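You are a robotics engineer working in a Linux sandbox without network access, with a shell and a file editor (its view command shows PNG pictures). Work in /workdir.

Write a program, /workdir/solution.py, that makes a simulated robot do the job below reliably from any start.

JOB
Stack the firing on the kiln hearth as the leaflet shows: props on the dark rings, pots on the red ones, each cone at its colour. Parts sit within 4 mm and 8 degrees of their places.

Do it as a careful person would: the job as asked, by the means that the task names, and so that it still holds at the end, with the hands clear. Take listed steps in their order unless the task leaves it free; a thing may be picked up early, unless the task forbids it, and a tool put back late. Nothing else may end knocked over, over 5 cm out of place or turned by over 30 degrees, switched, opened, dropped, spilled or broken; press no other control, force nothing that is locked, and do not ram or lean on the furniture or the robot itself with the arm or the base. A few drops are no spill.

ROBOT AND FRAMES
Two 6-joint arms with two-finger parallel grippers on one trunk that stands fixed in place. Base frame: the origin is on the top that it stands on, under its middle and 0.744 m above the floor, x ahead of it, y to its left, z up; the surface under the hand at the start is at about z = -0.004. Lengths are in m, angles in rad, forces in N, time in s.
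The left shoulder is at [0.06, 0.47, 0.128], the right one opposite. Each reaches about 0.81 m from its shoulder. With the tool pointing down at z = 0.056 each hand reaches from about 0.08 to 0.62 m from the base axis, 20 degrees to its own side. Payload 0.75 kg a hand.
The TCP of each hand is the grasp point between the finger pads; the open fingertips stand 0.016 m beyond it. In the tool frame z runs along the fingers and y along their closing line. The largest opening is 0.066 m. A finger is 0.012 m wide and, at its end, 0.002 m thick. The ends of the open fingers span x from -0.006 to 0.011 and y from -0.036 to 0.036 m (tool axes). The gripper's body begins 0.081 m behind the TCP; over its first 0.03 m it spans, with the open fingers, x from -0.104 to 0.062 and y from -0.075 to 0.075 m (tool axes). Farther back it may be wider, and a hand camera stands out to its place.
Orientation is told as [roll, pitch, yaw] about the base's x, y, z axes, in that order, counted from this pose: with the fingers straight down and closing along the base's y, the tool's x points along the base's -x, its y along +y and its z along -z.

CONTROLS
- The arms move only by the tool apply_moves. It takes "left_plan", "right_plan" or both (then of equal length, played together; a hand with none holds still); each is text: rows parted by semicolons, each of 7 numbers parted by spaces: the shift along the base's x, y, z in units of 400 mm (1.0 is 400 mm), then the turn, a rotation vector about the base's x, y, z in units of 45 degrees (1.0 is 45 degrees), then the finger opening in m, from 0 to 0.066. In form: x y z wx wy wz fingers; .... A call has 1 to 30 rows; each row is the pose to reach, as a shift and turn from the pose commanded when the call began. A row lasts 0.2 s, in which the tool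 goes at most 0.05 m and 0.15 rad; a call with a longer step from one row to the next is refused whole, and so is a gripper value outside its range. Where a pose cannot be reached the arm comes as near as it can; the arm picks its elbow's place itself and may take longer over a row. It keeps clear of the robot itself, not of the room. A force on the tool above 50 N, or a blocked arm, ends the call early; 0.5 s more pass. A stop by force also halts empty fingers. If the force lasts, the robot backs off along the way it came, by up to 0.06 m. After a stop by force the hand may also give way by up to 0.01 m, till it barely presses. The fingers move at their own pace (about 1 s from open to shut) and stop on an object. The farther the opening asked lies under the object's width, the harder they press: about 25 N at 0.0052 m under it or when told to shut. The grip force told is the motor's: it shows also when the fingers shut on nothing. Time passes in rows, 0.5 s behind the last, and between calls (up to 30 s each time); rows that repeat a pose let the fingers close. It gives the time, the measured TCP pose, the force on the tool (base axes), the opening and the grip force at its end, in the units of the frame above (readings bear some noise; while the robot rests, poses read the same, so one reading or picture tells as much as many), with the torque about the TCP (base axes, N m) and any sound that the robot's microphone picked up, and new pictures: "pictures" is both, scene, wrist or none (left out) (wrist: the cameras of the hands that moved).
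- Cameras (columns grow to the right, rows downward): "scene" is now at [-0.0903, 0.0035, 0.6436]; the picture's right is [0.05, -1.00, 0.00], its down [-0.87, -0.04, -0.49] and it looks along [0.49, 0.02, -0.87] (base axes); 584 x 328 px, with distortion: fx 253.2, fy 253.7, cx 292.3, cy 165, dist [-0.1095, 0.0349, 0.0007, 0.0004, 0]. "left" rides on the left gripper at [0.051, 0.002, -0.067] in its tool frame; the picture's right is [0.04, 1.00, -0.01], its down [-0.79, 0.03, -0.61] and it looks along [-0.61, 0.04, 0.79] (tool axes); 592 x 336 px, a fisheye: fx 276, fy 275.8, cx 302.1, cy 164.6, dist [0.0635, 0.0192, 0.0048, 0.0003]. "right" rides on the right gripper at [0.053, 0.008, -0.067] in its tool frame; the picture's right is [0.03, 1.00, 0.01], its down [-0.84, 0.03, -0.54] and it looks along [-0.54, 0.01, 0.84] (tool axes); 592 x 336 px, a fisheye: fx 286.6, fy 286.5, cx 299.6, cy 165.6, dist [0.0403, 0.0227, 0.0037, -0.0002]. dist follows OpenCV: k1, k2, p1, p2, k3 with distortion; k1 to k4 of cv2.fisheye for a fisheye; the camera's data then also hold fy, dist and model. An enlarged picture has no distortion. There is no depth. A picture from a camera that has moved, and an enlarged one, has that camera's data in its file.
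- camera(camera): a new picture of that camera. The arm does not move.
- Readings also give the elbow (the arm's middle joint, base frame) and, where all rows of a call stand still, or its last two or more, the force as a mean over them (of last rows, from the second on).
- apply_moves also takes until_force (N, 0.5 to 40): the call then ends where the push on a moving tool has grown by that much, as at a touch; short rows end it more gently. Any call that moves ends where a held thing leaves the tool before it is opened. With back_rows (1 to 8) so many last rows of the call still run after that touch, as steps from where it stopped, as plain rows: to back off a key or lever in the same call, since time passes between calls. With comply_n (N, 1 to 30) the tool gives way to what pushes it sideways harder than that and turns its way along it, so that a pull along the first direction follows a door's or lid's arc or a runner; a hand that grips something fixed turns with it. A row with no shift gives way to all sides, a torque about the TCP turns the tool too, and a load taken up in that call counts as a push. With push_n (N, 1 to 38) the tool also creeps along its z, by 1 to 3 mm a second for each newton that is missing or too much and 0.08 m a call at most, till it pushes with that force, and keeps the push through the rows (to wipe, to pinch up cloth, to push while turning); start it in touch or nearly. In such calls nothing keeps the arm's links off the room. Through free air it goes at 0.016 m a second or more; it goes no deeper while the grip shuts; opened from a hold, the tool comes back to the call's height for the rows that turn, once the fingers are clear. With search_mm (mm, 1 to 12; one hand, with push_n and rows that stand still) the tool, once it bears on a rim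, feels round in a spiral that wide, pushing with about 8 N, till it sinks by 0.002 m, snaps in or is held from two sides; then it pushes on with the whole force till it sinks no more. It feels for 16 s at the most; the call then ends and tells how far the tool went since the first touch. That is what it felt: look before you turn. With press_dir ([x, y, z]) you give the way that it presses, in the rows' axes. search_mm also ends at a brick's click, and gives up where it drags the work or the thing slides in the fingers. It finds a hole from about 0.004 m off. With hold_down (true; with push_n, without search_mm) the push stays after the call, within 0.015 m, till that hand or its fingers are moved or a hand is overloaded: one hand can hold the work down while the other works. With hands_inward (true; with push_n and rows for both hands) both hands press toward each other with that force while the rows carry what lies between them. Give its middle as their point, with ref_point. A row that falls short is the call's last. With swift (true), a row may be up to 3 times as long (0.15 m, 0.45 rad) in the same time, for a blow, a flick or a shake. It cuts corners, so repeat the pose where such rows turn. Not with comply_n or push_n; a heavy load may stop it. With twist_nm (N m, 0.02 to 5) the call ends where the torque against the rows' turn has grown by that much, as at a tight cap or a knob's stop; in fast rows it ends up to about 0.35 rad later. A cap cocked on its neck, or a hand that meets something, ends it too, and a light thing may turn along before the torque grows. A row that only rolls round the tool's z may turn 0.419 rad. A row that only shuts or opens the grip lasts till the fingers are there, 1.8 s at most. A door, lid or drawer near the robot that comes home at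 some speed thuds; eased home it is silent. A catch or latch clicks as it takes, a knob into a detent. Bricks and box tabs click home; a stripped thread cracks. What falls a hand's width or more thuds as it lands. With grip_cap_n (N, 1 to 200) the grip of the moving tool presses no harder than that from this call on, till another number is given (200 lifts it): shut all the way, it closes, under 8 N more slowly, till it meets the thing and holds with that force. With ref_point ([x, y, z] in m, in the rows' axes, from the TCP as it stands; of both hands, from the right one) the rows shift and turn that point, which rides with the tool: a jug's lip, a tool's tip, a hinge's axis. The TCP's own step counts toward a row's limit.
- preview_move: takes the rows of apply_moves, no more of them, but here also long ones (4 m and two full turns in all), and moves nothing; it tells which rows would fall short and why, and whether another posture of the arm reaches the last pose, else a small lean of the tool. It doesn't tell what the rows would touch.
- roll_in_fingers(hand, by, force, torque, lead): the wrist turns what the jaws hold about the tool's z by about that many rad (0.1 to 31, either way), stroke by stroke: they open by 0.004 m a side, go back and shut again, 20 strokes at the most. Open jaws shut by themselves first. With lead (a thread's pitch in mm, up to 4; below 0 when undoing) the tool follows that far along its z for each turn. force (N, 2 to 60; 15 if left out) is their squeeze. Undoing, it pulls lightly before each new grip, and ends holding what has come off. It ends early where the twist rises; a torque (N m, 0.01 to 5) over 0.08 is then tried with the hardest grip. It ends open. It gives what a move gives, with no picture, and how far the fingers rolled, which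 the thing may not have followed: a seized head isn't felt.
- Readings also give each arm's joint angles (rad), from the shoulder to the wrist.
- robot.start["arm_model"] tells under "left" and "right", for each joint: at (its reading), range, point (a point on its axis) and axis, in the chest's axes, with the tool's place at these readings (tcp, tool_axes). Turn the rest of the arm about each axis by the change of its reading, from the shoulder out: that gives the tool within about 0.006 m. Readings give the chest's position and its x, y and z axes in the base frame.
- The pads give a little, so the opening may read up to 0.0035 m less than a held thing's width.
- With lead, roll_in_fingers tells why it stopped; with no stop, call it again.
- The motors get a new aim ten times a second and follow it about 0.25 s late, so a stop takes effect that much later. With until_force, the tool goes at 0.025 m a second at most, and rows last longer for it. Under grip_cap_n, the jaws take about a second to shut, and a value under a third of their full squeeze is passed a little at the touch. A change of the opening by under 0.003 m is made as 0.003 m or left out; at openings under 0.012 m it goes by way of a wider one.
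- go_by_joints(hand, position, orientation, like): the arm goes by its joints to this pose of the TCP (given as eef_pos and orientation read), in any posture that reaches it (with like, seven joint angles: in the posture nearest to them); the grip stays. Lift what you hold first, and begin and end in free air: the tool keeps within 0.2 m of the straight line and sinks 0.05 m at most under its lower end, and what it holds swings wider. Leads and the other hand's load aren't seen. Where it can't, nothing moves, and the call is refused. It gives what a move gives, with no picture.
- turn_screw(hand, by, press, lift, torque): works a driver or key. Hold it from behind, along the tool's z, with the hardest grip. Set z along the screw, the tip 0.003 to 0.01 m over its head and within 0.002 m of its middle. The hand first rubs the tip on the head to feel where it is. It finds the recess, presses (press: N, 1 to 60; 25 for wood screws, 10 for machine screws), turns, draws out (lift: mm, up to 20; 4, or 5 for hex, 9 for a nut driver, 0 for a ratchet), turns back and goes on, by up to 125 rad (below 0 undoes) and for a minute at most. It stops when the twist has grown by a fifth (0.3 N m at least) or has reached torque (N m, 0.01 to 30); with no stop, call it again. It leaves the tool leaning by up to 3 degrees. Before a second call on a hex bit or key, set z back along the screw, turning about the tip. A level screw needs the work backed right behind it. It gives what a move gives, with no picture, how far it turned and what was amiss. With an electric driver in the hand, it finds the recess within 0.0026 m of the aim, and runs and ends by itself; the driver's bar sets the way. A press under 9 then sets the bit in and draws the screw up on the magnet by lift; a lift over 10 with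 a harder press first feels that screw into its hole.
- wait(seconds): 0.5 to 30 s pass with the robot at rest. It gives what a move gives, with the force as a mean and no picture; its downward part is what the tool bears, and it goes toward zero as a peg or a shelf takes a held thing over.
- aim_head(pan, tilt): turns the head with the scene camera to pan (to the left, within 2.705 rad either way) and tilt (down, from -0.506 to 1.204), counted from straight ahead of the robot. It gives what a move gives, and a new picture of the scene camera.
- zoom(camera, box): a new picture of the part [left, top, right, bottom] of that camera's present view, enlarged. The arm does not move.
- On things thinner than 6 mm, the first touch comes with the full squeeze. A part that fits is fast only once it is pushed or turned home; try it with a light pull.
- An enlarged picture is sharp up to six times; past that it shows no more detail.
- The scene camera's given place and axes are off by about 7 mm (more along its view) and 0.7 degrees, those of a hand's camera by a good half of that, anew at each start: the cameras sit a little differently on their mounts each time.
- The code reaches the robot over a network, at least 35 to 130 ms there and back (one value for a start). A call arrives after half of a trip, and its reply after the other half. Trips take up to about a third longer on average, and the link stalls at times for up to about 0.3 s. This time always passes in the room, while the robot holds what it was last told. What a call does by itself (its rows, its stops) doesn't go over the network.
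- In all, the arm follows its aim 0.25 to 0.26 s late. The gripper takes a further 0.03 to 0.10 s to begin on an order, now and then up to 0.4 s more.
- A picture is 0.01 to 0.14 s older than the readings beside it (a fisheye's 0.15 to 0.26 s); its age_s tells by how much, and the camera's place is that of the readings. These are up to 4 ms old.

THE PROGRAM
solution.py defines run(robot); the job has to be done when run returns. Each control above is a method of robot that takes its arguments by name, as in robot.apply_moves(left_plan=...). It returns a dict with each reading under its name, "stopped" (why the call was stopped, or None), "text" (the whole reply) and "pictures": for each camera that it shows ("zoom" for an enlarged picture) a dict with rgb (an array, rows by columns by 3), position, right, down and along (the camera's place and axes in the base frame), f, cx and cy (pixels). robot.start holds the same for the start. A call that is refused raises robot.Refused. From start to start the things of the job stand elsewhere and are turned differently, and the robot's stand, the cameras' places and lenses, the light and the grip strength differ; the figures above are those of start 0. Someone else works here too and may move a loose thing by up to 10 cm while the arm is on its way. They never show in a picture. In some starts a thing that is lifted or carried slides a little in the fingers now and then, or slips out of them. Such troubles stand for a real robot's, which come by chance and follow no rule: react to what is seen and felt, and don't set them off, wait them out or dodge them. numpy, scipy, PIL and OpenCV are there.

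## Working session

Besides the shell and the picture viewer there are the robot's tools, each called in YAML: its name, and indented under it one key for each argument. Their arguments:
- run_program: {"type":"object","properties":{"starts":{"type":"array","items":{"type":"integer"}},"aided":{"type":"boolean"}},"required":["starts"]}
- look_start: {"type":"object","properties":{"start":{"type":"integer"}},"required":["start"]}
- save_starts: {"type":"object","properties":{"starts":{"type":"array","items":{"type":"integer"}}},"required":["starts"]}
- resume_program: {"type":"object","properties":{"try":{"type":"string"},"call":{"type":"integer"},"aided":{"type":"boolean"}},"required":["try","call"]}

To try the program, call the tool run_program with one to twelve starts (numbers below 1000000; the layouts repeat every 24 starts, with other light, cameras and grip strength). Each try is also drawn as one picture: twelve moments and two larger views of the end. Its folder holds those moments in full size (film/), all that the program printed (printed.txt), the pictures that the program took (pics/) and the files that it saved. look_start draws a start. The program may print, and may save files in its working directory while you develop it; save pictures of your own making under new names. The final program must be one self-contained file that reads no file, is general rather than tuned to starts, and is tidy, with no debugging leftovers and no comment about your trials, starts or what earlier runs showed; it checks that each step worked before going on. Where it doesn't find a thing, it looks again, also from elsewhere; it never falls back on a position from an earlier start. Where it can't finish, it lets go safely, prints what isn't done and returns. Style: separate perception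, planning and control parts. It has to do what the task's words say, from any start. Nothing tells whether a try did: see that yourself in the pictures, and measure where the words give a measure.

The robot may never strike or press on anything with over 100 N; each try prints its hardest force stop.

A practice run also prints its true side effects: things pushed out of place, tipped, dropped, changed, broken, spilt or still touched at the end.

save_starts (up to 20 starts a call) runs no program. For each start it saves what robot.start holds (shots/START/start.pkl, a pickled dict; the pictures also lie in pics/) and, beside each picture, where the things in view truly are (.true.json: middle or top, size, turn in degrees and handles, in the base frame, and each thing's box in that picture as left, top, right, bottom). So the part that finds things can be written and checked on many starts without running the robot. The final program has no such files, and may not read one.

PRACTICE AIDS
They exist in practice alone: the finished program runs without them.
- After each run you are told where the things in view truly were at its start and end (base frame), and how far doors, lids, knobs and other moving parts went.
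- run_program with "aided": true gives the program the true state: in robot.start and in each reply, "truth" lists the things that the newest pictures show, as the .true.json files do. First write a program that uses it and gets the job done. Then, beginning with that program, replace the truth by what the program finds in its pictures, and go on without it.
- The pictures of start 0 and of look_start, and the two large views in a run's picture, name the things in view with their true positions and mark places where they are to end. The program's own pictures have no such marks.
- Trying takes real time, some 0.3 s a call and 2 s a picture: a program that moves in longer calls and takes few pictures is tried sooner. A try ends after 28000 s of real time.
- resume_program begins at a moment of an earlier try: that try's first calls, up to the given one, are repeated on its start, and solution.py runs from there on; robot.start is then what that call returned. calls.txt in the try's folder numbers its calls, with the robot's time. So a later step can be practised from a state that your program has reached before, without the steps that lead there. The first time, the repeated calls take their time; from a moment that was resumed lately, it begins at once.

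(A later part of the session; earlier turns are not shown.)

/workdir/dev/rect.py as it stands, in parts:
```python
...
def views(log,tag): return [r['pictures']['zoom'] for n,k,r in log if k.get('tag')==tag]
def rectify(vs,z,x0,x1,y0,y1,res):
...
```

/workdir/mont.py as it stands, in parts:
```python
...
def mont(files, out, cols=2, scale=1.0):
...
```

View /workdir/pics/m.png

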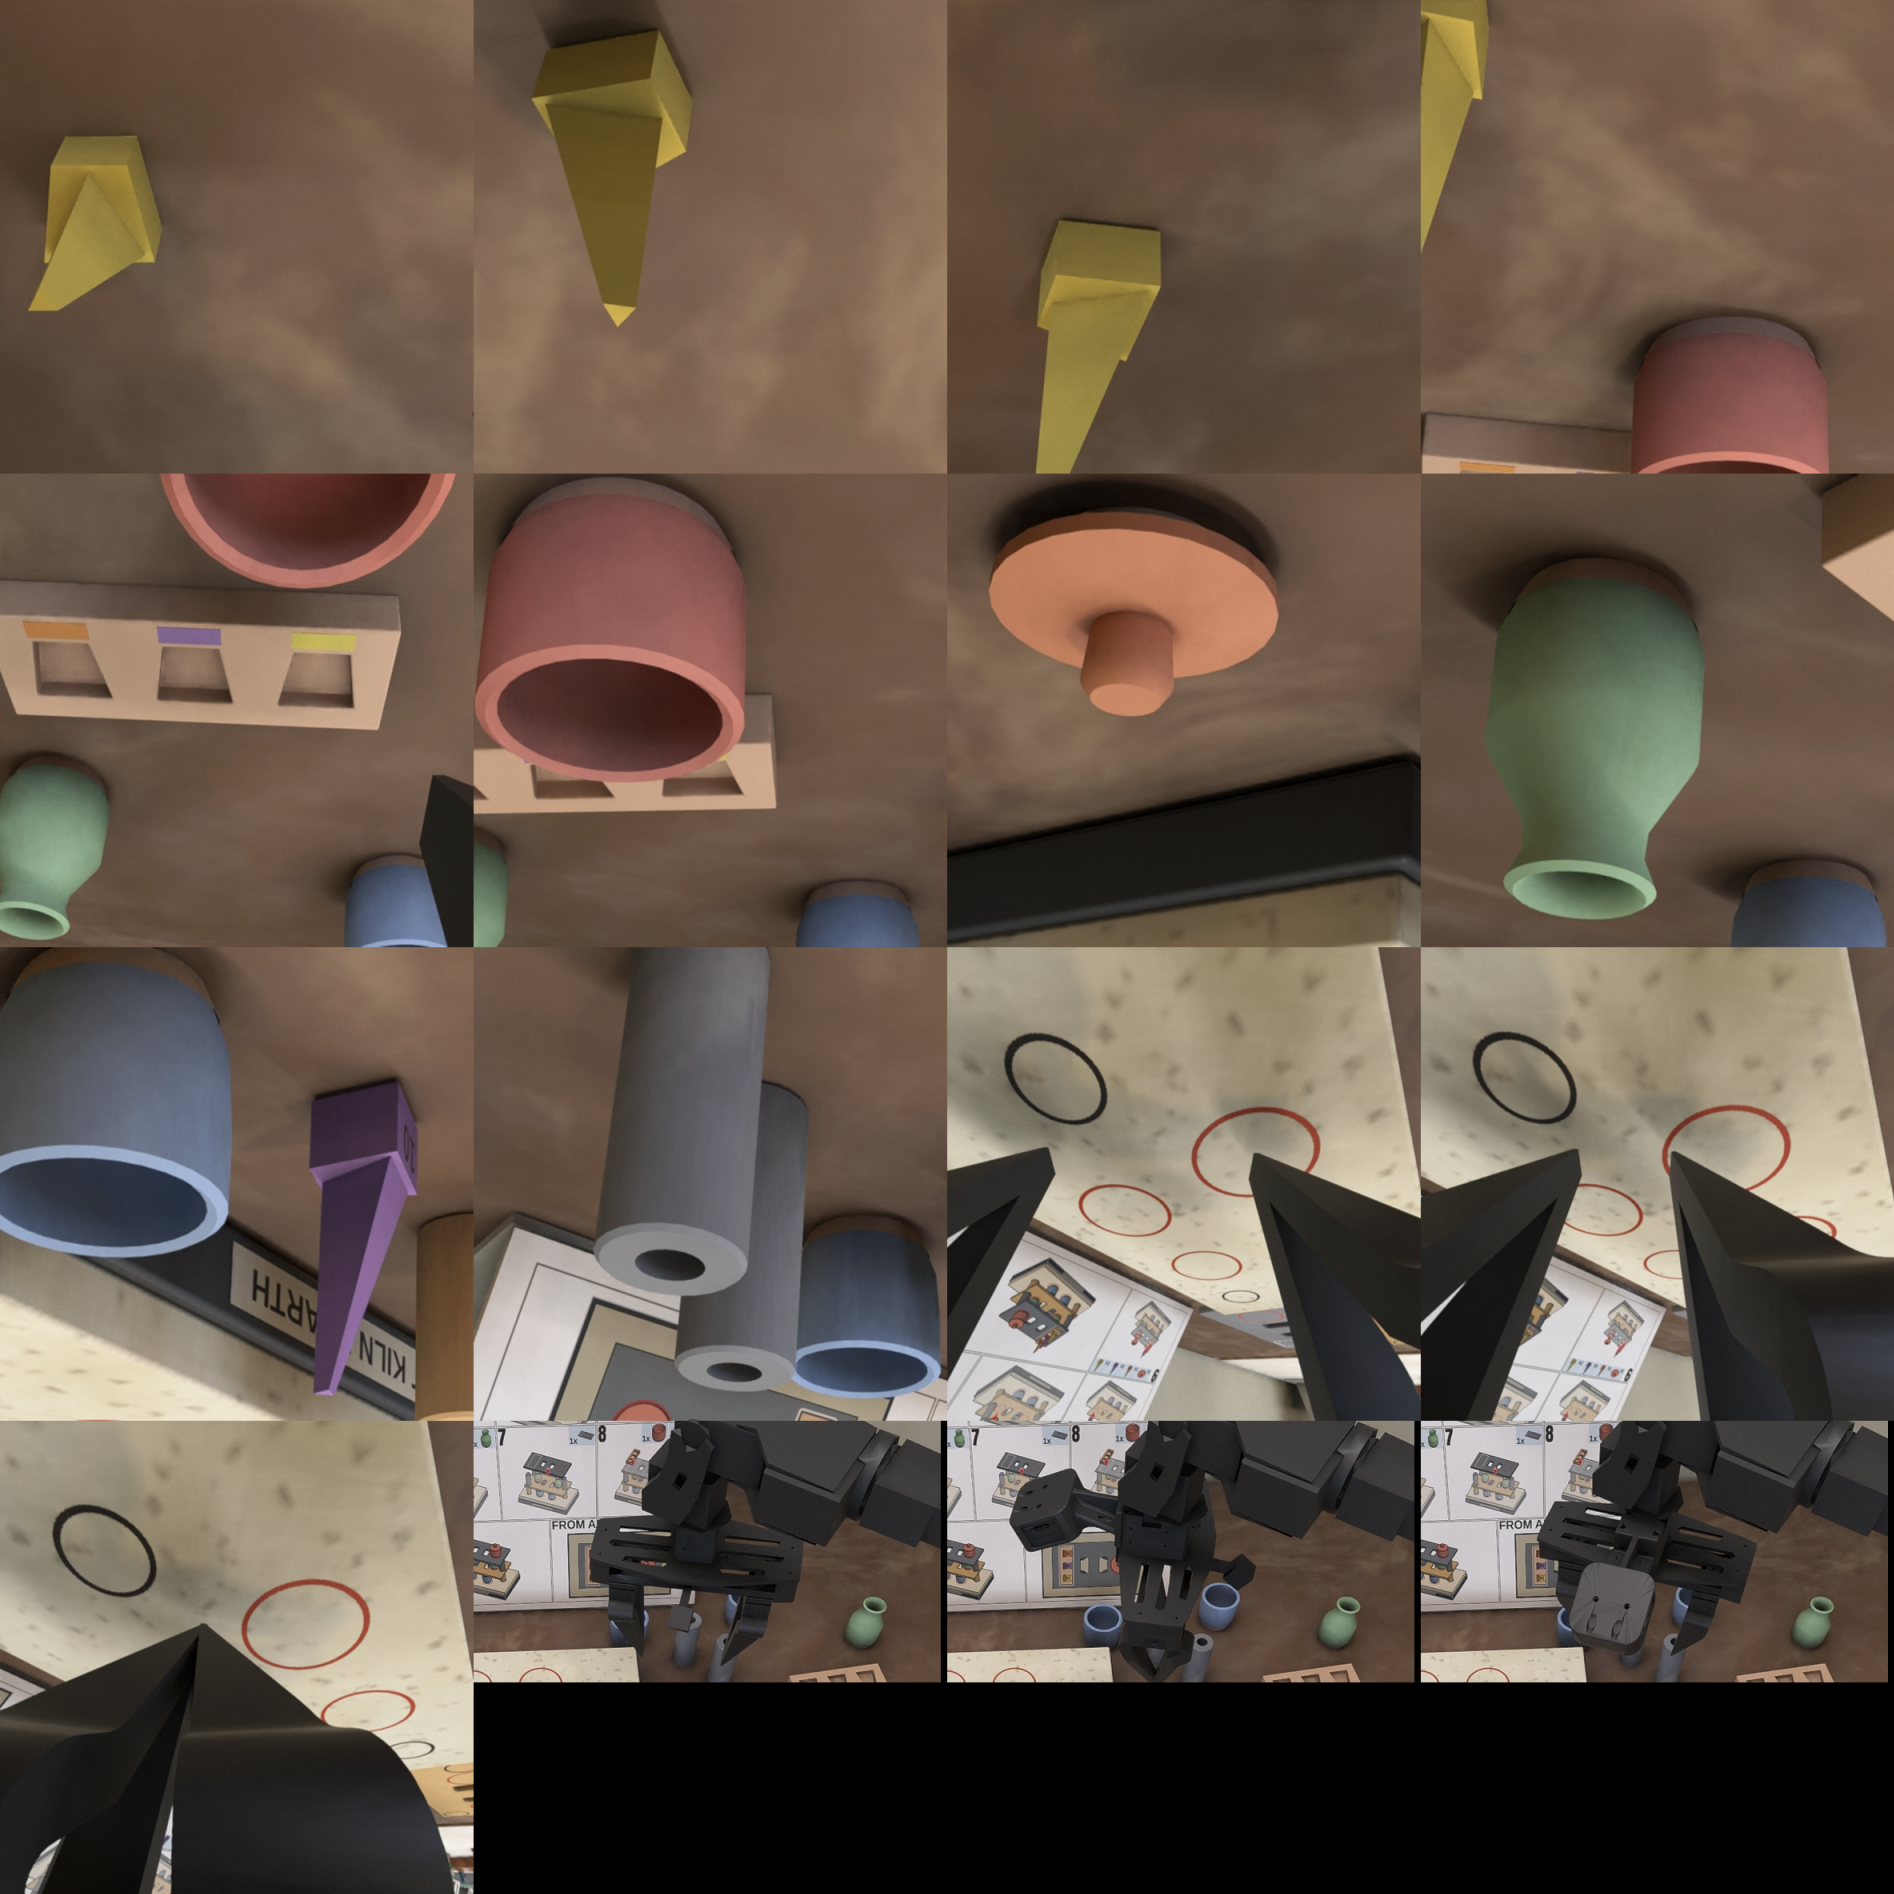

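View /workdir/pics/m2.png

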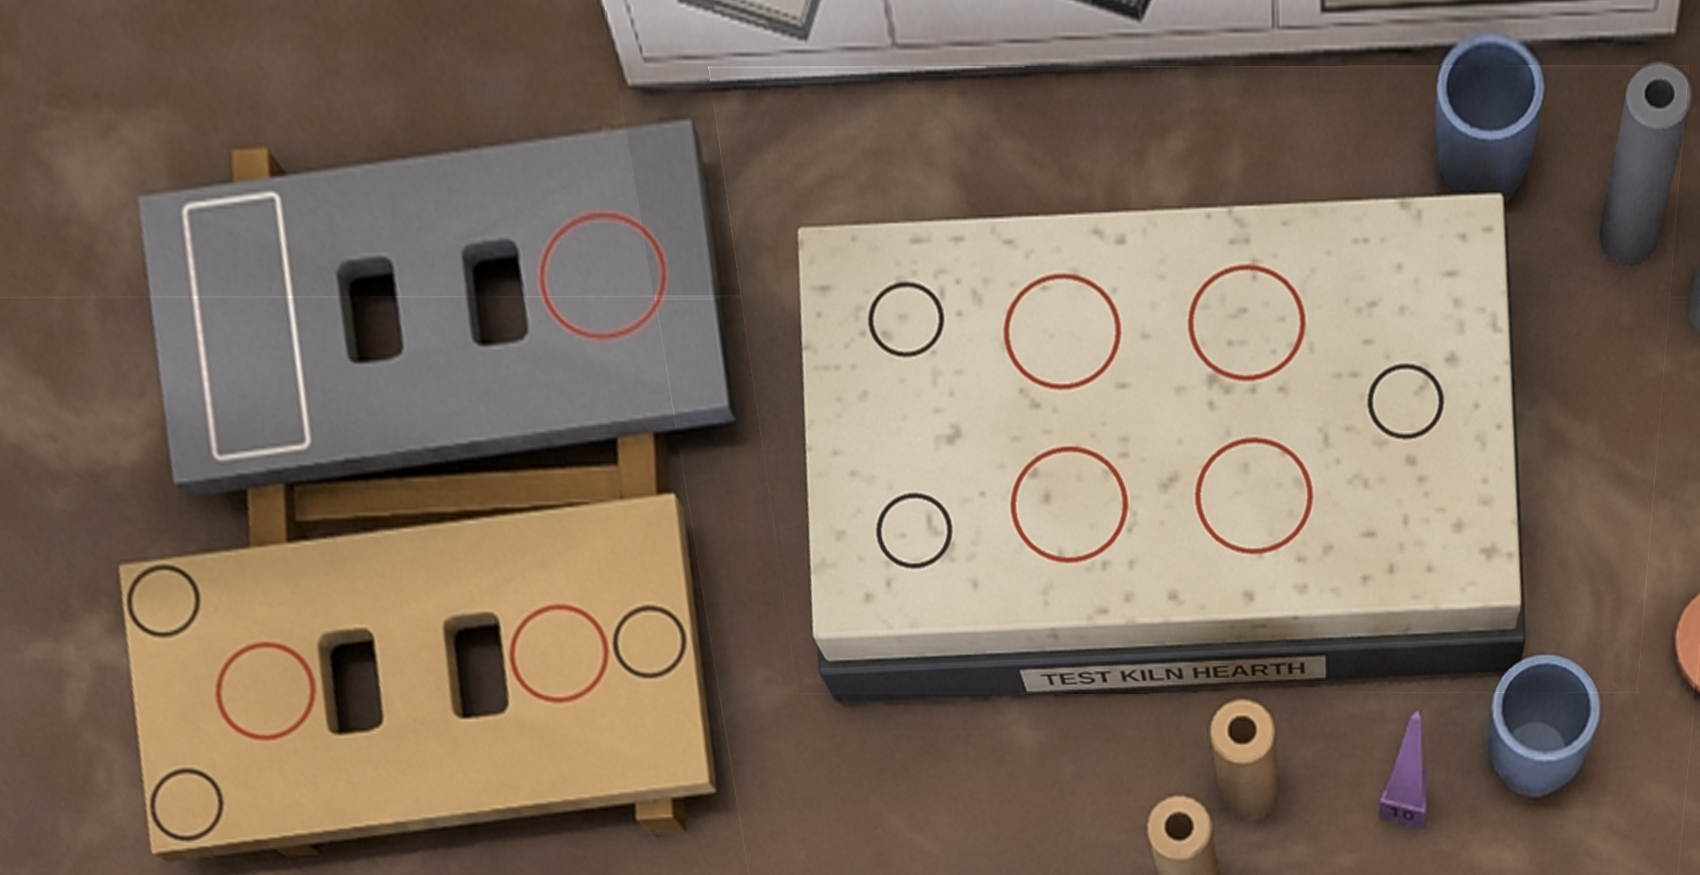

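```bash
mkdir -p /workdir/src; cd /workdir
cat > build.py <<'EOF'
import glob,sys
src='\n\n'.join(open(f).read().rstrip('\n')+'\n' for f in sorted(glob.glob('/workdir/src/*.py')))
open('/workdir/dev/sol.py','w').write(src)
if sys.argv[1:]!=['-']:
    open('/workdir/solution.py','w').write(src+''.join('\n\n'+open(f).read() for f in sys.argv[1:]))
EOF
cat > src/00_head.py <<'EOF'
"""Stack a firing on the kiln hearth as its leaflet shows."""

from dataclasses import dataclass, field

import cv2
import numpy as np
from scipy.spatial import ConvexHull
from scipy.spatial.transform import Rotation

MM = 0.001
DEG = np.pi / 180
UP = np.array([0.0, 0.0, 1.0])


# ======================================================================================
# Geometry: poses are 4 x 4 matrices, lengths are in metres
# ======================================================================================

def pose(position=(0, 0, 0), rotation=None):
    matrix = np.eye(4)
    matrix[:3, 3] = position
    if rotation is not None:
        matrix[:3, :3] = rotation
    return matrix


def rot_y(angle):
    c, s = np.cos(angle), np.sin(angle)
    return np.array([[c, 0, s], [0, 1, 0], [-s, 0, c]])


def rot_z(angle):
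    c, s = np.cos(angle), np.sin(angle)
    return np.array([[c, -s, 0], [s, c, 0], [0, 0, 1]])


def turn(rotation_vector):
    return cv2.Rodrigues(np.array(rotation_vector, float))[0]


def turn_of(rotation):
    return Rotation.from_matrix(rotation).as_rotvec()


def upright(x, y, z, yaw=0.0):
    return pose((x, y, z), rot_z(yaw))


def yaw_of(matrix):
    return np.arctan2(matrix[1, 0], matrix[0, 0])


def tilt_of(matrix):
    return np.arccos(np.clip(matrix[2, 2], -1, 1))


def wrap(angle):
    return (angle + np.pi) % (2 * np.pi) - np.pi


def inverse(matrix):
    return np.linalg.inv(matrix)


def apply(matrix, points):
    return np.asarray(points) @ matrix[:3, :3].T + matrix[:3, 3]


def shifted(matrix, offset):
    return pose(offset) @ matrix


def nudged(matrix, step):
    """The pose shifted by step[:3] and turned about its own origin by step[3:6]."""
    return pose(matrix[:3, 3] + step[:3], turn(step[3:6]) @ matrix[:3, :3])


def step_between(start, end):
    """The step with which nudged() leads from one pose to the other."""
    return np.r_[end[:3, 3] - start[:3, 3], turn_of(end[:3, :3] @ start[:3, :3].T)]


def length(vectors):
    return np.linalg.norm(vectors, axis=-1)


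def unit(vectors):
    return vectors / np.maximum(length(vectors), 1e-12)[..., None]
EOF
cat > src/10_shapes.py <<'EOF'
# ======================================================================================
# Shapes: what the things look like (drawn in millimetres at their nominal size)
# ======================================================================================

class Shape:
    """A polygon mesh, with sample points on every edge that a camera may see."""

    def __init__(self, faces, marks=(), plain=(), scale=1.0, spacing=2.0):
        """faces: convex polygons, anticlockwise from outside; plain: polygons whose edges
        are not looked for; marks: (closed path, outward normal, line width or 0 for a border)."""
        size = scale * MM
        polygons = [np.array(p, float) for p in list(faces) + list(plain)]
        self.triangles = size * np.array(
            [[p[0], p[i], p[i + 1]] for p in polygons for i in range(1, len(p) - 1)])
        sides = np.cross(self.triangles[:, 1] - self.triangles[:, 0],
                         self.triangles[:, 2] - self.triangles[:, 0])
        self.triangles = self.triangles[length(sides) > 1e-10]
        corners = self.triangles.reshape(-1, 3)
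        self.hull = corners[ConvexHull(corners).vertices]
        self.middle = (corners.min(0) + corners.max(0)) / 2
        self.extent = length(corners - self.middle).max()
        self.radius = length(corners[:, :2]).max()
        self.height = corners[:, 2].max()
        rows = []
        for a, b, first, second, crease, width in self._edges(polygons[:len(faces)], marks):
            count = max(1, round(length(b - a) / spacing))
            rows += [np.r_[(a + (b - a) * (i + 0.5) / count) * size, unit(b - a),
                           first, second, crease, width * size] for i in range(count)]
        rows = np.array(rows).reshape(-1, 14)
        self.points, self.tangents = rows[:, 0:3], rows[:, 3:6]
        self.normals = rows[:, 6:12].reshape(-1, 2, 3)
        self.crease, self.widths = rows[:, 12] > 0, rows[:, 13]

    @staticmethod
    def _edges(faces, marks):
        shared = {}
        for face in faces:
            following = np.roll(face, -1, 0)
            normal = unit(np.cross(face, following).sum(0))
            for a, b in zip(face, following):
                if length(b - a) > 1e-6:
                    key = frozenset((tuple(np.round(a, 5)), tuple(np.round(b, 5))))
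                    shared.setdefault(key, (a, b, []))[2].append(normal)
        for a, b, normals in shared.values():
            sharp = len(normals) == 1 or normals[0] @ normals[1] < np.cos(50 * DEG)
            yield a, b, normals[0], normals[-1], sharp, 0.0
        for path, normal, width in marks:
            for a, b, n in zip(path, np.roll(path, -1, 0), np.broadcast_to(normal, path.shape)):
                yield a, b, n, n, True, width

    def outline(self, eye):
        """Indices of the edge samples that face an eye, given in the shape's frame."""
        facing = np.einsum('nkj,nj->nk', self.normals, eye - self.points) > 0
        return np.flatnonzero(np.where(self.crease, facing.any(1), facing[:, 0] != facing[:, 1]))


def circle(radius, z, x=0.0, y=0.0, count=28):
    angles = np.arange(count) * 2 * np.pi / count
    return np.c_[x + radius * np.cos(angles), y + radius * np.sin(angles), np.full(count, z)]


def trapezium(depth, back, front, z, x=0.0, y=0.0):
    """Four corners, 'back' wide at the low end of x and 'front' wide at the high end."""
    return np.array([[x - depth / 2, y - back / 2, z], [x + depth / 2, y - front / 2, z],
                     [x + depth / 2, y + front / 2, z], [x - depth / 2, y + back / 2, z]])


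def rectangle(size_x, size_y, z, x=0.0, y=0.0):
    return trapezium(size_x, size_y, size_y, z, x, y)


def walls(lower, upper):
    return list(np.stack([lower, np.roll(lower, -1, 0), np.roll(upper, -1, 0), upper], 1))


def block(lower, upper):
    return walls(lower, upper) + [lower[::-1], upper]


def lathe(profile):
    rings = [circle(radius, z) for radius, z in profile]
    return [face for lower, upper in zip(rings, rings[1:]) for face in walls(lower, upper)]


def pierced(outer, holes, axis):
    """A level four-cornered face cut into convex pieces around a row of holes along an axis."""
    outer, holes = np.roll(outer, -axis, 0), [np.roll(hole, -axis, 0) for hole in holes]
    low = [outer[0]] + [corner for hole in holes for corner in hole[[0, 1]]] + [outer[1]]
    high = [outer[3]] + [corner for hole in holes for corner in hole[[3, 2]]] + [outer[2]]
    pieces = [[low[i], low[i + 1], high[i + 1], high[i]] for i in range(0, len(low), 2)]
    for row, order in ((low, 1), (high, -1)):
        rim = np.array(row)
        rim[:, 1 - axis] = row[0][1 - axis]
        pieces += [[rim[i], rim[i + 1], row[i + 1], row[i]][::order] for i in range(len(row) - 1)]
    return pieces
EOF
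cat > src/20_vision.py <<'EOF'
# ======================================================================================
# Perception: pictures, and shapes fitted to their edges
# ======================================================================================

def colour_features(rgb):
    """Log brightness and two colour differences, which shadows hardly change."""
    log = np.log(np.asarray(rgb, np.float32) + 14)
    return log @ np.float32([[0.3, 1, 0.5], [0.55, -1, 0.5], [0.15, 0, -1]])


class View:
    """A picture without distortion, and the pose of its camera (x right, y down, z ahead)."""

    def __init__(self, rgb, focal, centre, camera):
        self.rgb, self.focal, self.centre, self.camera = rgb, focal, np.array(centre), camera
        self.size = np.array(rgb.shape[1::-1])
        self.features = colour_features(rgb)
        self.smooth = cv2.GaussianBlur(rgb.astype(np.float32), (0, 0), 0.7)

    def pixels(self, local):
        """Where points, given in the camera's frame, appear."""
        return local[..., :2] / np.maximum(local[..., 2:], 1e-4) * self.focal + self.centre

    def project(self, points):
        return self.pixels(apply(inverse(self.camera), points))

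    def contains(self, pixels, border=2):
        return ((pixels >= border) & (pixels <= self.size - 1 - border)).all(-1)

    def on_level(self, pixel, z):
        """The point at a height that a pixel shows."""
        ray = self.camera[:3, :3] @ np.r_[(pixel - self.centre) / self.focal, 1]
        return self.camera[:3, 3] + ray * (z - self.camera[2, 3]) / ray[2]

    def sample(self, pixels):
        grid = np.float32(pixels).reshape(len(pixels), -1, 2)
        values = cv2.remap(self.smooth, grid, None, cv2.INTER_LINEAR, borderMode=cv2.BORDER_REPLICATE)
        return values.reshape(pixels.shape[:-1] + (3,))


def hidden(points, shape, placement, slack=0.8 * MM):
    """Which points lie behind a shape; points and placement are in the camera's frame."""
    result = np.zeros(len(points), bool)
    middle = apply(placement, shape.middle)
    near = np.flatnonzero(length(np.cross(unit(points), middle)) < 1.1 * shape.extent)
    if len(near) == 0:
        return result
    a, b, c = np.moveaxis(apply(placement, shape.triangles), 1, 0)
    normals = np.cross(b - a, c - a)
    offsets = (normals * a).sum(1)
    front = offsets < 0
    a, b, c, normals, offsets = a[front], b[front], c[front], normals[front], offsets[front]
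    rays = points[near] * (1 - slack / length(points[near]))[:, None]
    inside = rays @ normals.T < offsets
    for start, end in ((a, b), (b, c), (c, a)):
        inside &= rays @ np.cross(start, end).T <= 0
    result[near] = inside.any(1)
    return result


class Outline:
    """The edge samples of a shape that a view should show, and where it does show them."""

    def __init__(self, view, shape, placement, screens=(), limit=320):
        """placement, and the (shape, placement) pairs in screens, are in the camera's frame."""
        chosen = shape.outline(inverse(placement)[:3, 3])
        everything = max(len(chosen), 1)
        local = apply(placement, shape.points[chosen])
        chosen = chosen[(local[:, 2] > 0.01) & view.contains(view.pixels(local))]
        in_frame = len(chosen) / everything
        if len(chosen) > limit:
            chosen = chosen[np.linspace(0, len(chosen) - 1, limit).astype(int)]
        chosen = chosen[~hidden(apply(placement, shape.points[chosen]), shape, placement)]
        unscreened = max(len(chosen), 1)
        for screen in screens:
            chosen = chosen[~hidden(apply(placement, shape.points[chosen]), *screen)]
        self.view, self.points = view, shape.points[chosen]
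        self.exposure = in_frame * len(chosen) / unscreened
        local = apply(placement, self.points)
        self.expected = view.pixels(local)
        tangents = shape.tangents[chosen]
        self.along = unit(view.pixels(apply(placement, self.points + 0.1 * MM * tangents)) - self.expected)
        self.across = self.along[:, ::-1] * [1, -1]
        breadth = np.cross(tangents, shape.normals[chosen, 0]) * shape.widths[chosen, None]
        beside = view.pixels(apply(placement, self.points + breadth)) - self.expected
        self.widths = np.abs((beside * self.across).sum(1))
        self.seen, self.weights = self.expected, np.zeros(len(chosen))

    def match(self, reach):
        """Look for each sample's edge or line up to so many pixels to either side."""
        if len(self.points) == 0:
            return self
        step = 0.5 if reach < 8 else 1.0
        is_line = self.widths > 0
        gaps = np.round(np.where(is_line, np.maximum(1.6, 0.9 * self.widths), 1.0) / step).astype(int)
        span = int(reach / step) + 1
        offsets = np.arange(-span - gaps.max(), span + gaps.max() + 1) * step
        middle = self.expected[:, None] + offsets[:, None] * self.across[:, None]
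        profile = sum(self.view.sample(middle + side * self.along[:, None]) for side in (-1.5, 0, 1.5)) / 3
        rows = np.arange(len(profile))[:, None]
        columns = np.arange(2 * span + 1) + gaps.max()
        here, before, after = (profile[rows, columns + side * gaps[:, None]] for side in (0, -1, 1))
        level = here.mean(1, keepdims=True) + 14
        mix = np.float32([[0.3, 1, 0.5], [0.55, -1, 0.5], [0.15, 0, -1]])
        border = length((after - before) / level @ mix)
        ridge = length((after + before - 2 * here) / level @ mix) / 2 - 0.3 * border
        strength = np.where(is_line[:, None], ridge, border)
        left, peak, right = strength[:, :-2], strength[:, 1:-1], strength[:, 2:]
        places = offsets[columns][1:-1]
        merit = np.sqrt(np.clip(peak, 0, 0.4)) * np.exp(-0.7 * (places / reach) ** 2)
        merit *= (peak >= left) & (peak > right)
        best = (rows[:, 0], merit.argmax(1))
        bend = np.minimum(left[best] - 2 * peak[best] + right[best], -1e-6)
        found = places[best[1]] + step * np.clip(0.5 * (left[best] - right[best]) / bend, -1, 1)
        self.seen = self.expected + found[:, None] * self.across
        self.weights = np.clip((peak[best] - 0.025) / 0.06, 0, 1) * (merit[best] > 0)
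        return self

    def misses(self, placement):
        """How far, in pixels, each sample lies from its edge at a placement."""
        return ((self.view.pixels(apply(placement, self.points)) - self.seen) * self.across).sum(1)

    def support(self, placement, tolerance=1.5):
        """The share of the samples that lie on an edge."""
        if len(self.points) < 12:
            return 0.0
        return float(np.mean((np.abs(self.misses(placement)) < tolerance) * np.minimum(2 * self.weights, 1)))


def adjust(outlines, placements, values, spread, softness, rounds=3):
    """Robust least squares for values, whose prior is zero with the given spread.

    placements(values) gives one placement for each outline. Returns values and covariance."""
    values, spread = np.array(values, float), np.asarray(spread, float)
    weights = np.concatenate([outline.weights for outline in outlines])

    def misses(trial):
        return np.concatenate([o.misses(p) for o, p in zip(outlines, placements(trial))])

    for _ in range(rounds):
        now = misses(values)
        slopes = np.stack([(misses(values + 1e-3 * row) - now) / 1e-3 for row in np.diag(spread)], 1)
        trust = weights / (1 + (now / softness) ** 2) ** 2 / (2 * softness) ** 2
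        curvature = slopes.T @ (slopes * trust[:, None]) + np.eye(len(values))
        values -= spread * np.linalg.solve(curvature, slopes.T @ (trust * now) + values / spread)
    return values, np.linalg.inv(curvature) * np.outer(spread, spread)
EOF
cat > dev/geo.py <<'EOF'
from sol import *
import pickle
def camof(c): 
    R=np.array([c['right'],c['down'],c['along']]).T; u,_,vt=np.linalg.svd(R); return pose(c['position'],u@vt)
def viewof(c): return View(c['rgb'],c['f'],(c['cx'],c['cy']),camof(c))
def zooms(log,tag): return [r['pictures']['zoom'] for n,k,r in log if k.get('tag')==tag]
def draw(view,items,scale=1,crop=None):
    im=cv2.resize(view.rgb[...,::-1],None,fx=scale,fy=scale,interpolation=cv2.INTER_CUBIC)
    allp=[]
    for o,T in items:
        px=(view.pixels(apply(T,o.points))+0.5)*scale-0.5; m=np.abs(o.misses(T)); allp+=list(px)
        for p,e,w in zip(px,m,o.weights): cv2.circle(im,tuple(np.round(p*16).astype(int)),12,(0,255,0) if e<1.5 and w>0.3 else (0,0,255),-1,cv2.LINE_AA,4)
    if crop:
        allp=np.array(allp); c=(allp.min(0)+allp.max(0))/2; im=cv2.getRectSubPix(im,(crop,crop),tuple(map(float,c)))
    return im
G=dict(px=102.5,py=44.,pr=14.8,cx=38.,cy=36.,cr=23.4,hl=290.,hw=170.,hh=30.,vx=63.6,vr=20.4,sx=27.2,sw=23.,sl=44.,jx=73.6,jr=26.6,ox=-81.4,ow=41.,ol=109.,W=125.,px2=102.5,T=9.)
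def rings(g,z): return [(circle(g['pr'],z,x,y),UP,1.6) for x,y in((g['px2'],0),(-g['px'],g['py']),(-g['px'],-g['py']))]
def hearth(g):
    z=g['hh']; top=rectangle(g['hl'],g['hw'],z)
    return Shape([top],rings(g,z)+[(circle(g['cr'],z,a*g['cx'],b*g['cy'],40),UP,1.6) for a in(-1,1) for b in(-1,1)],walls(rectangle(g['hl'],g['hw'],0),top),spacing=9.1)
def shelf(g,marks):
    T=g['T']; top=rectangle(240,g['W'],T); holes=[rectangle(g['sw'],g['sl'],T,a*g['sx']) for a in(-1,1)]
    return Shape(walls(top*[1,1,0],top),marks+[(h,UP,0) for h in holes],pierced(top,holes,0)+[f for h in holes for f in walls(h,h*[1,1,0])],spacing=7.3)
def beige(g): return shelf(g,rings(g,g['T'])+[(circle(g['vr'],g['T'],a*g['vx'],0,40),UP,1.6) for a in(-1,1)])
def grey(g): return shelf(g,[(circle(g['jr'],g['T'],g['jx'],0,40),UP,1.6),(rectangle(g['ow'],g['ol'],g['T'],g['ox']),UP,1.6)])
def S(s): return np.diag([s,s,s,1.])
def geofit(g,keys,groups,iters=(8,4,3,2,2),sig=2.0):
    """groups: dict(items=[(view,builder,screens?)],fn=values->placements,x,spread)"""
    g=dict(g); g0=dict(g)
    for reach in iters:
        B={b for gr in groups for _,b in gr['items']}; sh={b:b(g) for b in B}
        D={}
        for b in B:
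            D[b]=[]
            for k in keys:
                for e in(1e-3,-1e-3):
                    p=b({**g,k:g[k]+e}).points
                    if p.shape==sh[b].points.shape: D[b].append((p-sh[b].points)/e); break
        H=np.eye(len(keys))/sig**2; r=np.array([g[k]-g0[k] for k in keys])/sig**2; soft=max(reach/3,0.7)
        for gr in groups:
            for _ in range(2):
                O=[Outline(v,sh[b],T,limit=600).match(reach) for (v,b),T in zip(gr['items'],gr['fn'](gr['x']))]
                gr['x'],_=adjust(O,gr['fn'],gr['x'],gr['spread'],soft)
            gr['O']=O; Ts=gr['fn'](gr['x'])
            f=lambda x:np.concatenate([o.misses(T) for o,T in zip(O,gr['fn'](x))]); now=f(gr['x'])
            Jx=np.stack([(f(gr['x']+1e-3*row)-now)/1e-3 for row in np.diag(gr['spread'])],1); Jg=[]
            for o,T,(v,b) in zip(O,Ts,gr['items']):
                idx=np.array([np.argmin(length(sh[b].points-p)) for p in o.points],int); base=v.pixels(apply(T,o.points))
                Jg.append(np.stack([((v.pixels(apply(T,o.points+0.01*d[idx]))-base)*o.across).sum(1)/0.01 for d in D[b]],1))
            Jg=np.vstack(Jg); w=np.concatenate([o.weights for o in O])/(1+(now/soft)**2)**2/(2*soft)**2
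            A=Jx.T@(Jx*w[:,None])+np.eye(Jx.shape[1]); C=Jx.T@(Jg*w[:,None])
            H+=Jg.T@(Jg*w[:,None])-C.T@np.linalg.solve(A,C); r+=Jg.T@(w*now); gr['K']=np.linalg.solve(A,C)
        d=-np.linalg.solve(H,r)
        for k,e in zip(keys,d): g[k]+=e
        for gr in groups: gr['x']=gr['x']-gr['spread']*(gr['K']@d)
    print(' '.join('%s=%.2f(%.2f)'%(k,g[k],e) for k,e in zip(keys,np.sqrt(np.diag(np.linalg.inv(H))))))
    return g
def mosaic(cs,f=800.):
    lo=np.array([-0.9,-0.56]); size=np.round(np.array([1.8,1.1])*f).astype(int); acc=np.zeros((size[1],size[0],3),'f4'); W=np.zeros((size[1],size[0]),'f4')
    for c in cs:
        k=f/c['f']; M=np.float32([[k,0,-lo[0]*f-k*c['cx']],[0,k,-lo[1]*f-k*c['cy']]]); h,w=c['rgb'].shape[:2]
        wt=np.outer(np.minimum(np.arange(h),np.arange(h)[::-1]),np.minimum(np.arange(w),np.arange(w)[::-1])).astype('f4')
        wt=cv2.warpAffine(wt,M,tuple(size)); acc+=cv2.warpAffine(c['rgb'],M,tuple(size),flags=cv2.INTER_CUBIC,borderMode=cv2.BORDER_REPLICATE)*wt[...,None]; W+=wt
    return View(np.uint8(acc/np.maximum(W,1e-6)[...,None]+0.5),f,-lo*f,camof(cs[-1]))
EOF
cat > dev/fit1.py <<'EOF'
from geo import *; from rect import rectify
groups=[]
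for s in range(12):
    if s==9: continue
    log=pickle.load(open(f'/workdir/runs/007_start{s}/log.pkl','rb')); tr={t['name']:t for t in log[0][2]['truth']}
    tiles=zooms(log,'tile'); M=mosaic(tiles); hv=viewof(zooms(log,'hearth')[0])
    sc=tr['beige kiln shelf']['size'][0]/0.24; tz=tr['short prop']['foot_top_z'][0]
    im=rectify(tiles,tz+0.03,0.2,0.56,-0.2,0.28,0.001).min(2); m=cv2.morphologyEx(np.uint8(im>0.72*np.percentile(im[60:],85)),cv2.MORPH_CLOSE,np.ones((5,5))); m=cv2.morphologyEx(m,cv2.MORPH_OPEN,np.ones((31,31)))
    n,lab,st,cen=cv2.connectedComponentsWithStats(m); (u,v),(a,b),ang=cv2.minAreaRect(np.argwhere(lab==1+st[1:,4].argmax())[:,::-1])
    if a<b: ang-=90
    H=upright(0.56-v*.001,0.28-u*.001,tz,(-90-ang)*DEG)
    P=[upright(*tr[k]['centre'][:2],tr[k]['centre'][2]-0.0045*sc,tr[k]['yaw']*DEG) for k in('beige kiln shelf','grey kiln shelf')]
    def fn(x,H=H,P=P,C=M.camera,sc=sc):
        Ci=inverse(nudged(C,x[:6])); s_=S(sc+x[6]); h=Ci@nudged(H,[x[7],x[8],x[9],0,0,x[10]])@s_
        return [h,h]+[Ci@nudged(p,[*x[11+4*i:14+4*i],0,0,x[14+4*i]])@s_ for i,p in enumerate(P)]
    gr=dict(s=s,sc=sc,tz=tz,H=H,items=[(M,hearth),(hv,hearth),(M,beige),(M,grey)],fn=fn,x=np.zeros(19),spread=np.array([.01]*3+[.015]*3+[.0015,.03,.03,.0003,.1]+[.0003,.0003,.0003,.006]*2))
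    groups.append(gr)
sh={b:b(G) for b in(hearth,beige,grey)}
for gr in groups:
    for reach in(30,30,20,20,12,12,8):
        O=[Outline(v,sh[b],T).match(reach) for (v,b),T in zip(gr['items'],gr['fn'](gr['x']))]
        gr['x'],_=adjust(O,gr['fn'],gr['x'],gr['spread'],reach/3)
g=geofit(G,list(G),groups,sig=4)
np.set_printoptions(precision=1,suppress=True,linewidth=160); out={}
for gr in groups:
    Ts=gr['fn'](gr['x']); C=nudged(gr['items'][0][0].camera,gr['x'][:6]); Hh=C@Ts[0]@S(1/(gr['sc']+gr['x'][6]))
    print(gr['s'],gr['x'][:3]*1000,gr['x'][3:6]/DEG,'hearth',Hh[:3,3]*1000,round(yaw_of(Hh)/DEG,1),[round(o.support(T,0.7),2) for o,T in zip(gr['O'],Ts)])
    out[gr['s']]=dict(C=C,H=Hh,s=gr['sc']+gr['x'][6],tz=gr['tz'])
pickle.dump(out,open('cal.pkl','wb'))
EOF
python3 build.py -; cd dev; time python3 fit1.py
```

```text
px=102.12(0.11) py=44.02(0.07) pr=14.60(0.03) cx=38.00(0.05) cy=36.02(0.05) cr=23.05(0.03) hl=290.96(0.32) hw=169.99(0.26) hh=43.17(0.67) vx=63.05(0.09) vr=20.00(0.06) sx=26.98(0.08) sw=23.90(0.17) sl=43.80(0.29) jx=73.83(0.15) jr=25.97(0.09) ox=-80.13(0.14) ow=40.24(0.19) ol=109.52(0.35) W=125.59(0.18) px2=101.88(0.11) T=8.17(0.14)
0 [-7.6  0.6 10.4] [ 0.4 -0.8 -0.4] hearth [367.3  68.8  -4. ] -88.0 [0.91, 0.86, 0.93, 0.92]
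1 [ 2.7 -2.5 -1.9] [-0.   0.9 -0.2] hearth [337.9  20.4  -8.9] -92.2 [0.91, 0.84, 0.96, 0.93]
2 [-1.6  3.5 -5.5] [ 0.3 -0.  -0.5] hearth [379.5  26.2  -2. ] -93.8 [0.91, 0.84, 0.93, 0.94]
3 [-9.8  2.2 13.1] [-0.3  0.3 -1. ] hearth [384.6 -14.7  -8. ] -97.3 [0.91, 0.87, 0.47, 0.25]
4 [-5.5 -6.1  3.9] [ 0.3 -0.4 -0.1] hearth [348.3  84.   -4. ] -94.7 [0.91, 0.82, 0.96, 0.99]
5 [1.3 0.5 8. ] [-0.2  0.1  0.3] hearth [363.9  32.   -9. ] -89.6 [0.91, 0.9, 0.98, 0.96]
6 [ 14.8  18.8 -10.1] [-1.2  1.   0. ] hearth [360.8 109.2  -5. ] -93.8 [0.91, 0.85, 0.2, 0.16]
7 [9.9 4.4 4.5] [-0.2  0.1 -0.2] hearth [367.6 126.4  -6. ] -75.7 [0.91, 0.87, 0.24, 0.92]
8 [-6.  -0.2  8.2] [ 0.6 -0.1  0.3] hearth [380. -55.  -7.] -88.9 [0.9, 0.83, 0.93, 0.9]
10 [0.8 5.1 3.6] [-0.5 -0.4 -0.5] hearth [380.9 104.7 -10. ] -85.1 [0.91, 0.81, 0.98, 0.98]
11 [ -8.6 -14.9  17.8] [ 0.4 -0.7  0.6] hearth [366.8  28.8  -7. ] -92.6 [0.91, 0.85, 0.15, 0.32]
real	0m12.702s
user	0m14.697s
sys	0m0.556s
```

```bash
cd /workdir; cat >> src/20_vision.py <<'EOF'


def fit(targets, placements, spread, reaches=(8, 5, 3, 2), values=None):
    """Fit values so that shapes lie on the edges in views.

    targets holds (view, shape, screens); returns values, covariance and the last outlines."""
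    values = np.zeros(len(spread)) if values is None else values
    for reach in reaches:
        outlines = [Outline(view, shape, placement, screens).match(reach)
                    for (view, shape, screens), placement in zip(targets, placements(values))]
        values, covariance = adjust(outlines, placements, values, spread, max(0.4 * reach, 0.8))
    return values, covariance, outlines


def merge(views, camera, focal, low, high):
    """Join views taken from one place into that of a camera turned as given."""
    size = tuple(np.round((np.array(high) - low) * focal).astype(int))
    centre = -np.array(low) * focal
    lens = np.array([[focal, 0, centre[0]], [0, focal, centre[1]], [0, 0, 1]])
    total, share = np.zeros(size[::-1] + (3,), np.float32), np.zeros(size[::-1], np.float32)
    for view in views:
        own = np.array([[view.focal, 0, view.centre[0]], [0, view.focal, view.centre[1]], [0, 0, 1]])
        warp = lens @ camera[:3, :3].T @ view.camera[:3, :3] @ inverse(own)
        ramps = [np.minimum(np.arange(n), np.arange(n)[::-1]) for n in view.size[::-1]]
        weight = cv2.warpPerspective(np.float32(np.outer(*ramps)), warp, size)
        total += weight[..., None] * cv2.warpPerspective(view.rgb, warp, size, flags=cv2.INTER_CUBIC,
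                                                         borderMode=cv2.BORDER_REPLICATE)
        share += weight
    return View(np.uint8(total / np.maximum(share, 1e-6)[..., None] + 0.5), focal, centre, camera)


class EdgeMap:
    """A shrunken view's edge strength by direction, for sliding outlines over it."""

    DIRECTIONS = 12

    def __init__(self, view, shrink=1.0):
        self.view, self.shrink = view, shrink
        small = cv2.resize(view.features, None, fx=1 / shrink, fy=1 / shrink, interpolation=cv2.INTER_AREA)
        small = cv2.GaussianBlur(small, (0, 0), 0.6)
        dx, dy = (cv2.Scharr(small, cv2.CV_32F, *order, scale=1 / 16) for order in ((1, 0), (0, 1)))
        xx, xy, yy = (np.einsum('ijk,ijk->ij', a, b) for a, b in ((dx, dx), (dx, dy), (dy, dy)))
        maps = []
        for angle in np.arange(self.DIRECTIONS) * np.pi / self.DIRECTIONS:
            c, s = float(np.cos(angle)), float(np.sin(angle))
            across = c * c * xx + 2 * c * s * xy + s * s * yy
            strength = np.maximum(np.sqrt(np.abs(across)) - 2.5 * np.sqrt(np.abs(xx + yy - across)) - 0.01, 0)
            strength = cv2.dilate(strength / (strength + 0.07), np.ones((3, 3)))
            maps.append(np.uint8(255 * cv2.GaussianBlur(strength, (0, 0), 0.7)))
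        self.maps = np.array(maps)

    def slide(self, outline, reach):
        """The outline's score for every shift up to reach pixels, and those shifts."""
        span = int(np.ceil(reach / self.shrink))
        steps = np.arange(-span, span + 1) * self.shrink
        scores = np.zeros((len(steps), len(steps)), np.float32)
        angles = np.arctan2(outline.across[:, 1], outline.across[:, 0])
        directions = np.round(angles * self.DIRECTIONS / np.pi).astype(int) % self.DIRECTIONS
        corners = np.round((outline.expected + 0.5) / self.shrink - 0.5).astype(int) - span
        for direction, (u, v) in zip(directions, corners):
            patch = self.maps[direction, max(v, 0):v + len(steps), max(u, 0):u + len(steps)]
            scores[max(-v, 0):, max(-u, 0):][:patch.shape[0], :patch.shape[1]] += patch
        return scores / 255 / max(len(corners), 20), np.dstack(np.meshgrid(steps, steps))
EOF
cat >> dev/geo.py <<'EOF'
G.update(px=102.,px2=102.,pr=14.6,cr=23.,hl=290.,hh=43.,vx=63.,vr=20.,sx=27.,sw=24.,jx=74.,jr=26.,ox=-80.,ow=40.,ol=110.)
G.update(p_r=12.8,p_b=5.5,p_c=0.8,p_h=50.,p_t=66., c_r=21.,c_h=40.,c_i=18.,c_g=16.5,c_gz=4.,c_z=14.,c_r1=20.5,
 j_r=24.,j_h=38.,j_i=20.5,j_g=21.5,j_gz=4.,j_z=10., v_r=18.,v_g=14.,v_gz=4.,v_z1=15.,v_z2=30.,v_n=9.,v_z3=44.,v_z4=50.,v_n2=8.5,v_l=10.5,v_h=56.,v_i=8.5,
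 l_r=25.,l_z1=7.,l_z2=10.,l_z3=13.,l_k=7.,l_h=27.,l_t=5.5,l_z4=25.,
 k_d=16.,k_b=18.,k_f=12.,k_h=13.,k_x0=-7.,k_x1=6.5,k_w=8.,k_H=53.,k_X0=-7.,k_X1=-4.,k_W=1.8,
 h_w=36.,h_l=106.,h_h=13.,h_p=34.,h_d=19.,h_b=21.,h_f=15.,h_x=0.,h_z=6.,t_x=14.,t_w=5.,t_l=16.)
def band(r,z): c=circle(r+0.05,z); return (c,unit(c*[1,1,0])+[0,0,-0.3],0)
def prop(g,h): r,c=g['p_r'],g['p_c']; return Shape(lathe([(0,0),(r,0),(r,h-c),(r-c,h),(g['p_b'],h),(g['p_b'],0)]),spacing=2.23)
def short(g): return prop(g,g['p_h'])
def tall(g): return prop(g,g['p_t'])
def cup(g): return Shape(lathe([(0,g['c_gz']),(g['c_g'],g['c_gz']),(g['c_r1'],g['c_z']),(g['c_r'],g['c_h']-.8),(g['c_r']-.8,g['c_h']),(g['c_i'],g['c_h']),(g['c_i'],14),(13,5),(0,4.9)]),spacing=2.53)
def jar(g): return Shape(lathe([(0,g['j_gz']),(g['j_g'],g['j_gz']),(g['j_r'],g['j_z']),(g['j_r'],g['j_h']-1),(g['j_r']-1,g['j_h']),(g['j_i'],g['j_h']),(g['j_i'],10),(16,5),(0,4.9)]),spacing=2.53)
def vase(g): return Shape(lathe([(0,g['v_gz']),(g['v_g'],g['v_gz']),(g['v_r'],g['v_z1']),(g['v_r'],g['v_z2']),(g['v_n'],g['v_z3']),(g['v_n2'],g['v_z4']),(g['v_l'],g['v_h']),(g['v_i'],g['v_h']),(6,48),(6,8)]),spacing=2.23)
def lid(g): return Shape(lathe([(0,g['l_z1']),(g['l_r'],g['l_z1']),(g['l_r'],g['l_z2']),(g['l_k'],g['l_z3']),(g['l_k'],g['l_z4']),(g['l_t'],g['l_h']),(0,g['l_h'])]),spacing=2.03)
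def cone(g):
    tri=lambda a,b,w,z:np.array([[a,-w,z],[b,0,z],[a,w,z]])
    return Shape(block(trapezium(g['k_d'],g['k_b'],g['k_f'],0),trapezium(g['k_d'],g['k_b'],g['k_f'],g['k_h']))+block(tri(g['k_x0'],g['k_x1'],g['k_w'],g['k_h']),tri(g['k_X0'],g['k_X1'],g['k_W'],g['k_H'])),spacing=1.03)
def holder(g):
    z=g['h_h']; top=rectangle(g['h_w'],g['h_l'],z); holes=[trapezium(g['h_d'],g['h_b'],g['h_f'],z,g['h_x'],a*g['h_p']) for a in(-1,0,1)]; low=lambda h:h*[1,1,0]+[0,0,g['h_z']]
    return Shape(walls(top*[1,1,0],top)+[top],[(h,UP,0) for h in holes]+[(rectangle(g['t_w'],g['t_l'],z,g['t_x'],a*g['h_p']),UP,0) for a in(-1,0,1)],spacing=2.03)
def holder2(g):
    z=g['h_h']; top=rectangle(g['h_w'],g['h_l'],z); holes=[trapezium(g['h_d'],g['h_b'],g['h_f'],z,g['h_x'],a*g['h_p']) for a in(-1,0,1)]; low=lambda h:h*[1,1,0]+[0,0,g['h_z']]
    return Shape(walls(top*[1,1,0],top),[(h,UP,0) for h in holes+[top]+[low(h) for h in holes]]+[(rectangle(g['t_w'],g['t_l'],z,g['t_x'],a*g['h_p']),UP,0) for a in(-1,0,1)],pierced(top,holes,1),spacing=2.03)
def coarse(em,shape,Ts,reach):
    best=(-1,)
    for T in Ts:
        sc,sh=em.slide(Outline(em.view,shape,T,limit=150),reach); i=np.unravel_index(sc.argmax(),sc.shape)
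        if sc[i]>best[0]: best=(sc[i],T,sh[i])
    return best
EOF
cat > dev/fit2.py <<'EOF'
from geo import *; import sys; sys.path.insert(0,'..'); from mont import mont
log=pickle.load(open('/workdir/runs/008_start0/log.pkl','rb')); sc=0.975
L=[('cone',i,cone,[0.247,-0.365],np.pi) for i in range(3)]+[('cup',0,cone,[0.226,-0.035],0),('holder',0,holder2,[0.425,-0.29],np.pi),('jar',0,jar,[.355,-.283],0),('lid',0,lid,[.294,-.169],0),('vase',0,vase,[.503,-.336],0),('cup',0,cup,[.25,-.086],0),('prop',0,tall,[.442,-.166],0),(None,1,holder2,[0.425,-0.29],np.pi)]
log4=pickle.load(open('/workdir/runs/004_start0/log.pkl','rb'))
groups=[]
for tag,i,b,xy,yaw in L:
    v=viewof(zooms(log,tag)[i] if tag else log4[-1][2]['pictures']['zoom']); em=EdgeMap(v,5); shp=b(G); off=np.zeros(3); dy=0
    for reach in(200,30,20):
        hyp=[(z,y) for z in np.linspace(-0.012,0.012,7) for y in(np.arange(-30,31,6)*DEG if b in(cone,holder2) else[0])]
        mk=lambda z,y:(lambda T:shifted(T,off+unit(T[:3,3]+off)*z))(inverse(v.camera)@upright(*xy,-0.004,yaw+y)@S(sc))
        s_,T,sh=coarse(em,shp,[mk(*h) for h in hyp],reach); d=np.r_[sh/v.focal*apply(T,shp.middle)[2],0]; off=off+d; T=shifted(T,d)
    gr=dict(items=[(v,b)],fn=lambda x,T=T:[nudged(T,x)],spread=np.array([.01]*3+[.08]*3))
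    gr['x'],_,_=fit([(v,shp,())],gr['fn'],gr['spread'],(25,20,15,15,10)); groups.append(gr)
keys=[k for k in G if k[1:2]=='_' and k not in('p_h','p_t','c_r','j_r','v_r','l_r','k_b','h_l')]
g=geofit(G,keys,groups,iters=(20,15,12,8,6,4,3,3),sig=2.0); pickle.dump(g,open('g.pkl','wb'))
mont([draw(gr['items'][0][0],[(gr['O'][0],gr['fn'](gr['x'])[0])]) for gr in groups],'../pics/m.png',4,0.75)
EOF
python3 build.py -; cd dev; time python3 fit2.py
```

```text
p_r=13.26(0.33) p_b=6.04(0.19) p_c=0.99(0.24) c_h=39.24(1.31) c_i=17.12(0.23) c_g=17.94(0.39) c_gz=5.46(1.33) c_z=13.78(1.61) c_r1=20.38(0.36) j_h=38.76(1.18) j_i=20.06(0.12) j_g=20.76(0.25) j_gz=2.22(1.18) j_z=11.05(1.24) v_g=14.57(0.26) v_gz=3.09(0.93) v_z1=13.98(1.48) v_z2=30.91(0.95) v_n=10.40(0.26) v_z3=44.21(1.00) v_z4=50.20(1.65) v_n2=9.88(0.23) v_l=10.76(0.11) v_h=56.72(0.93) v_i=10.76(0.11) l_z1=6.75(0.90) l_z2=9.80(0.90) l_z3=13.95(0.91) l_k=7.40(0.18) l_h=26.80(0.90) l_t=6.03(0.09) l_z4=24.80(0.99) k_d=16.57(0.17) k_f=11.97(0.15) k_h=13.57(0.29) k_x0=-7.85(0.14) k_x1=7.44(0.17) k_w=8.24(0.13) k_H=53.86(0.79) k_X0=-7.85(0.50) k_X1=-4.91(0.51) k_W=1.84(0.62) h_w=35.92(0.17) h_h=13.23(0.16) h_p=34.05(0.07) h_d=19.53(0.15) h_b=21.59(0.19) h_f=14.75(0.19) h_x=0.07(0.08) h_z=7.68(0.19) t_x=13.73(0.10) t_w=5.21(0.13) t_l=16.13(0.21)
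real	1m49.563s
user	1m50.821s
sys	0m0.198s
```

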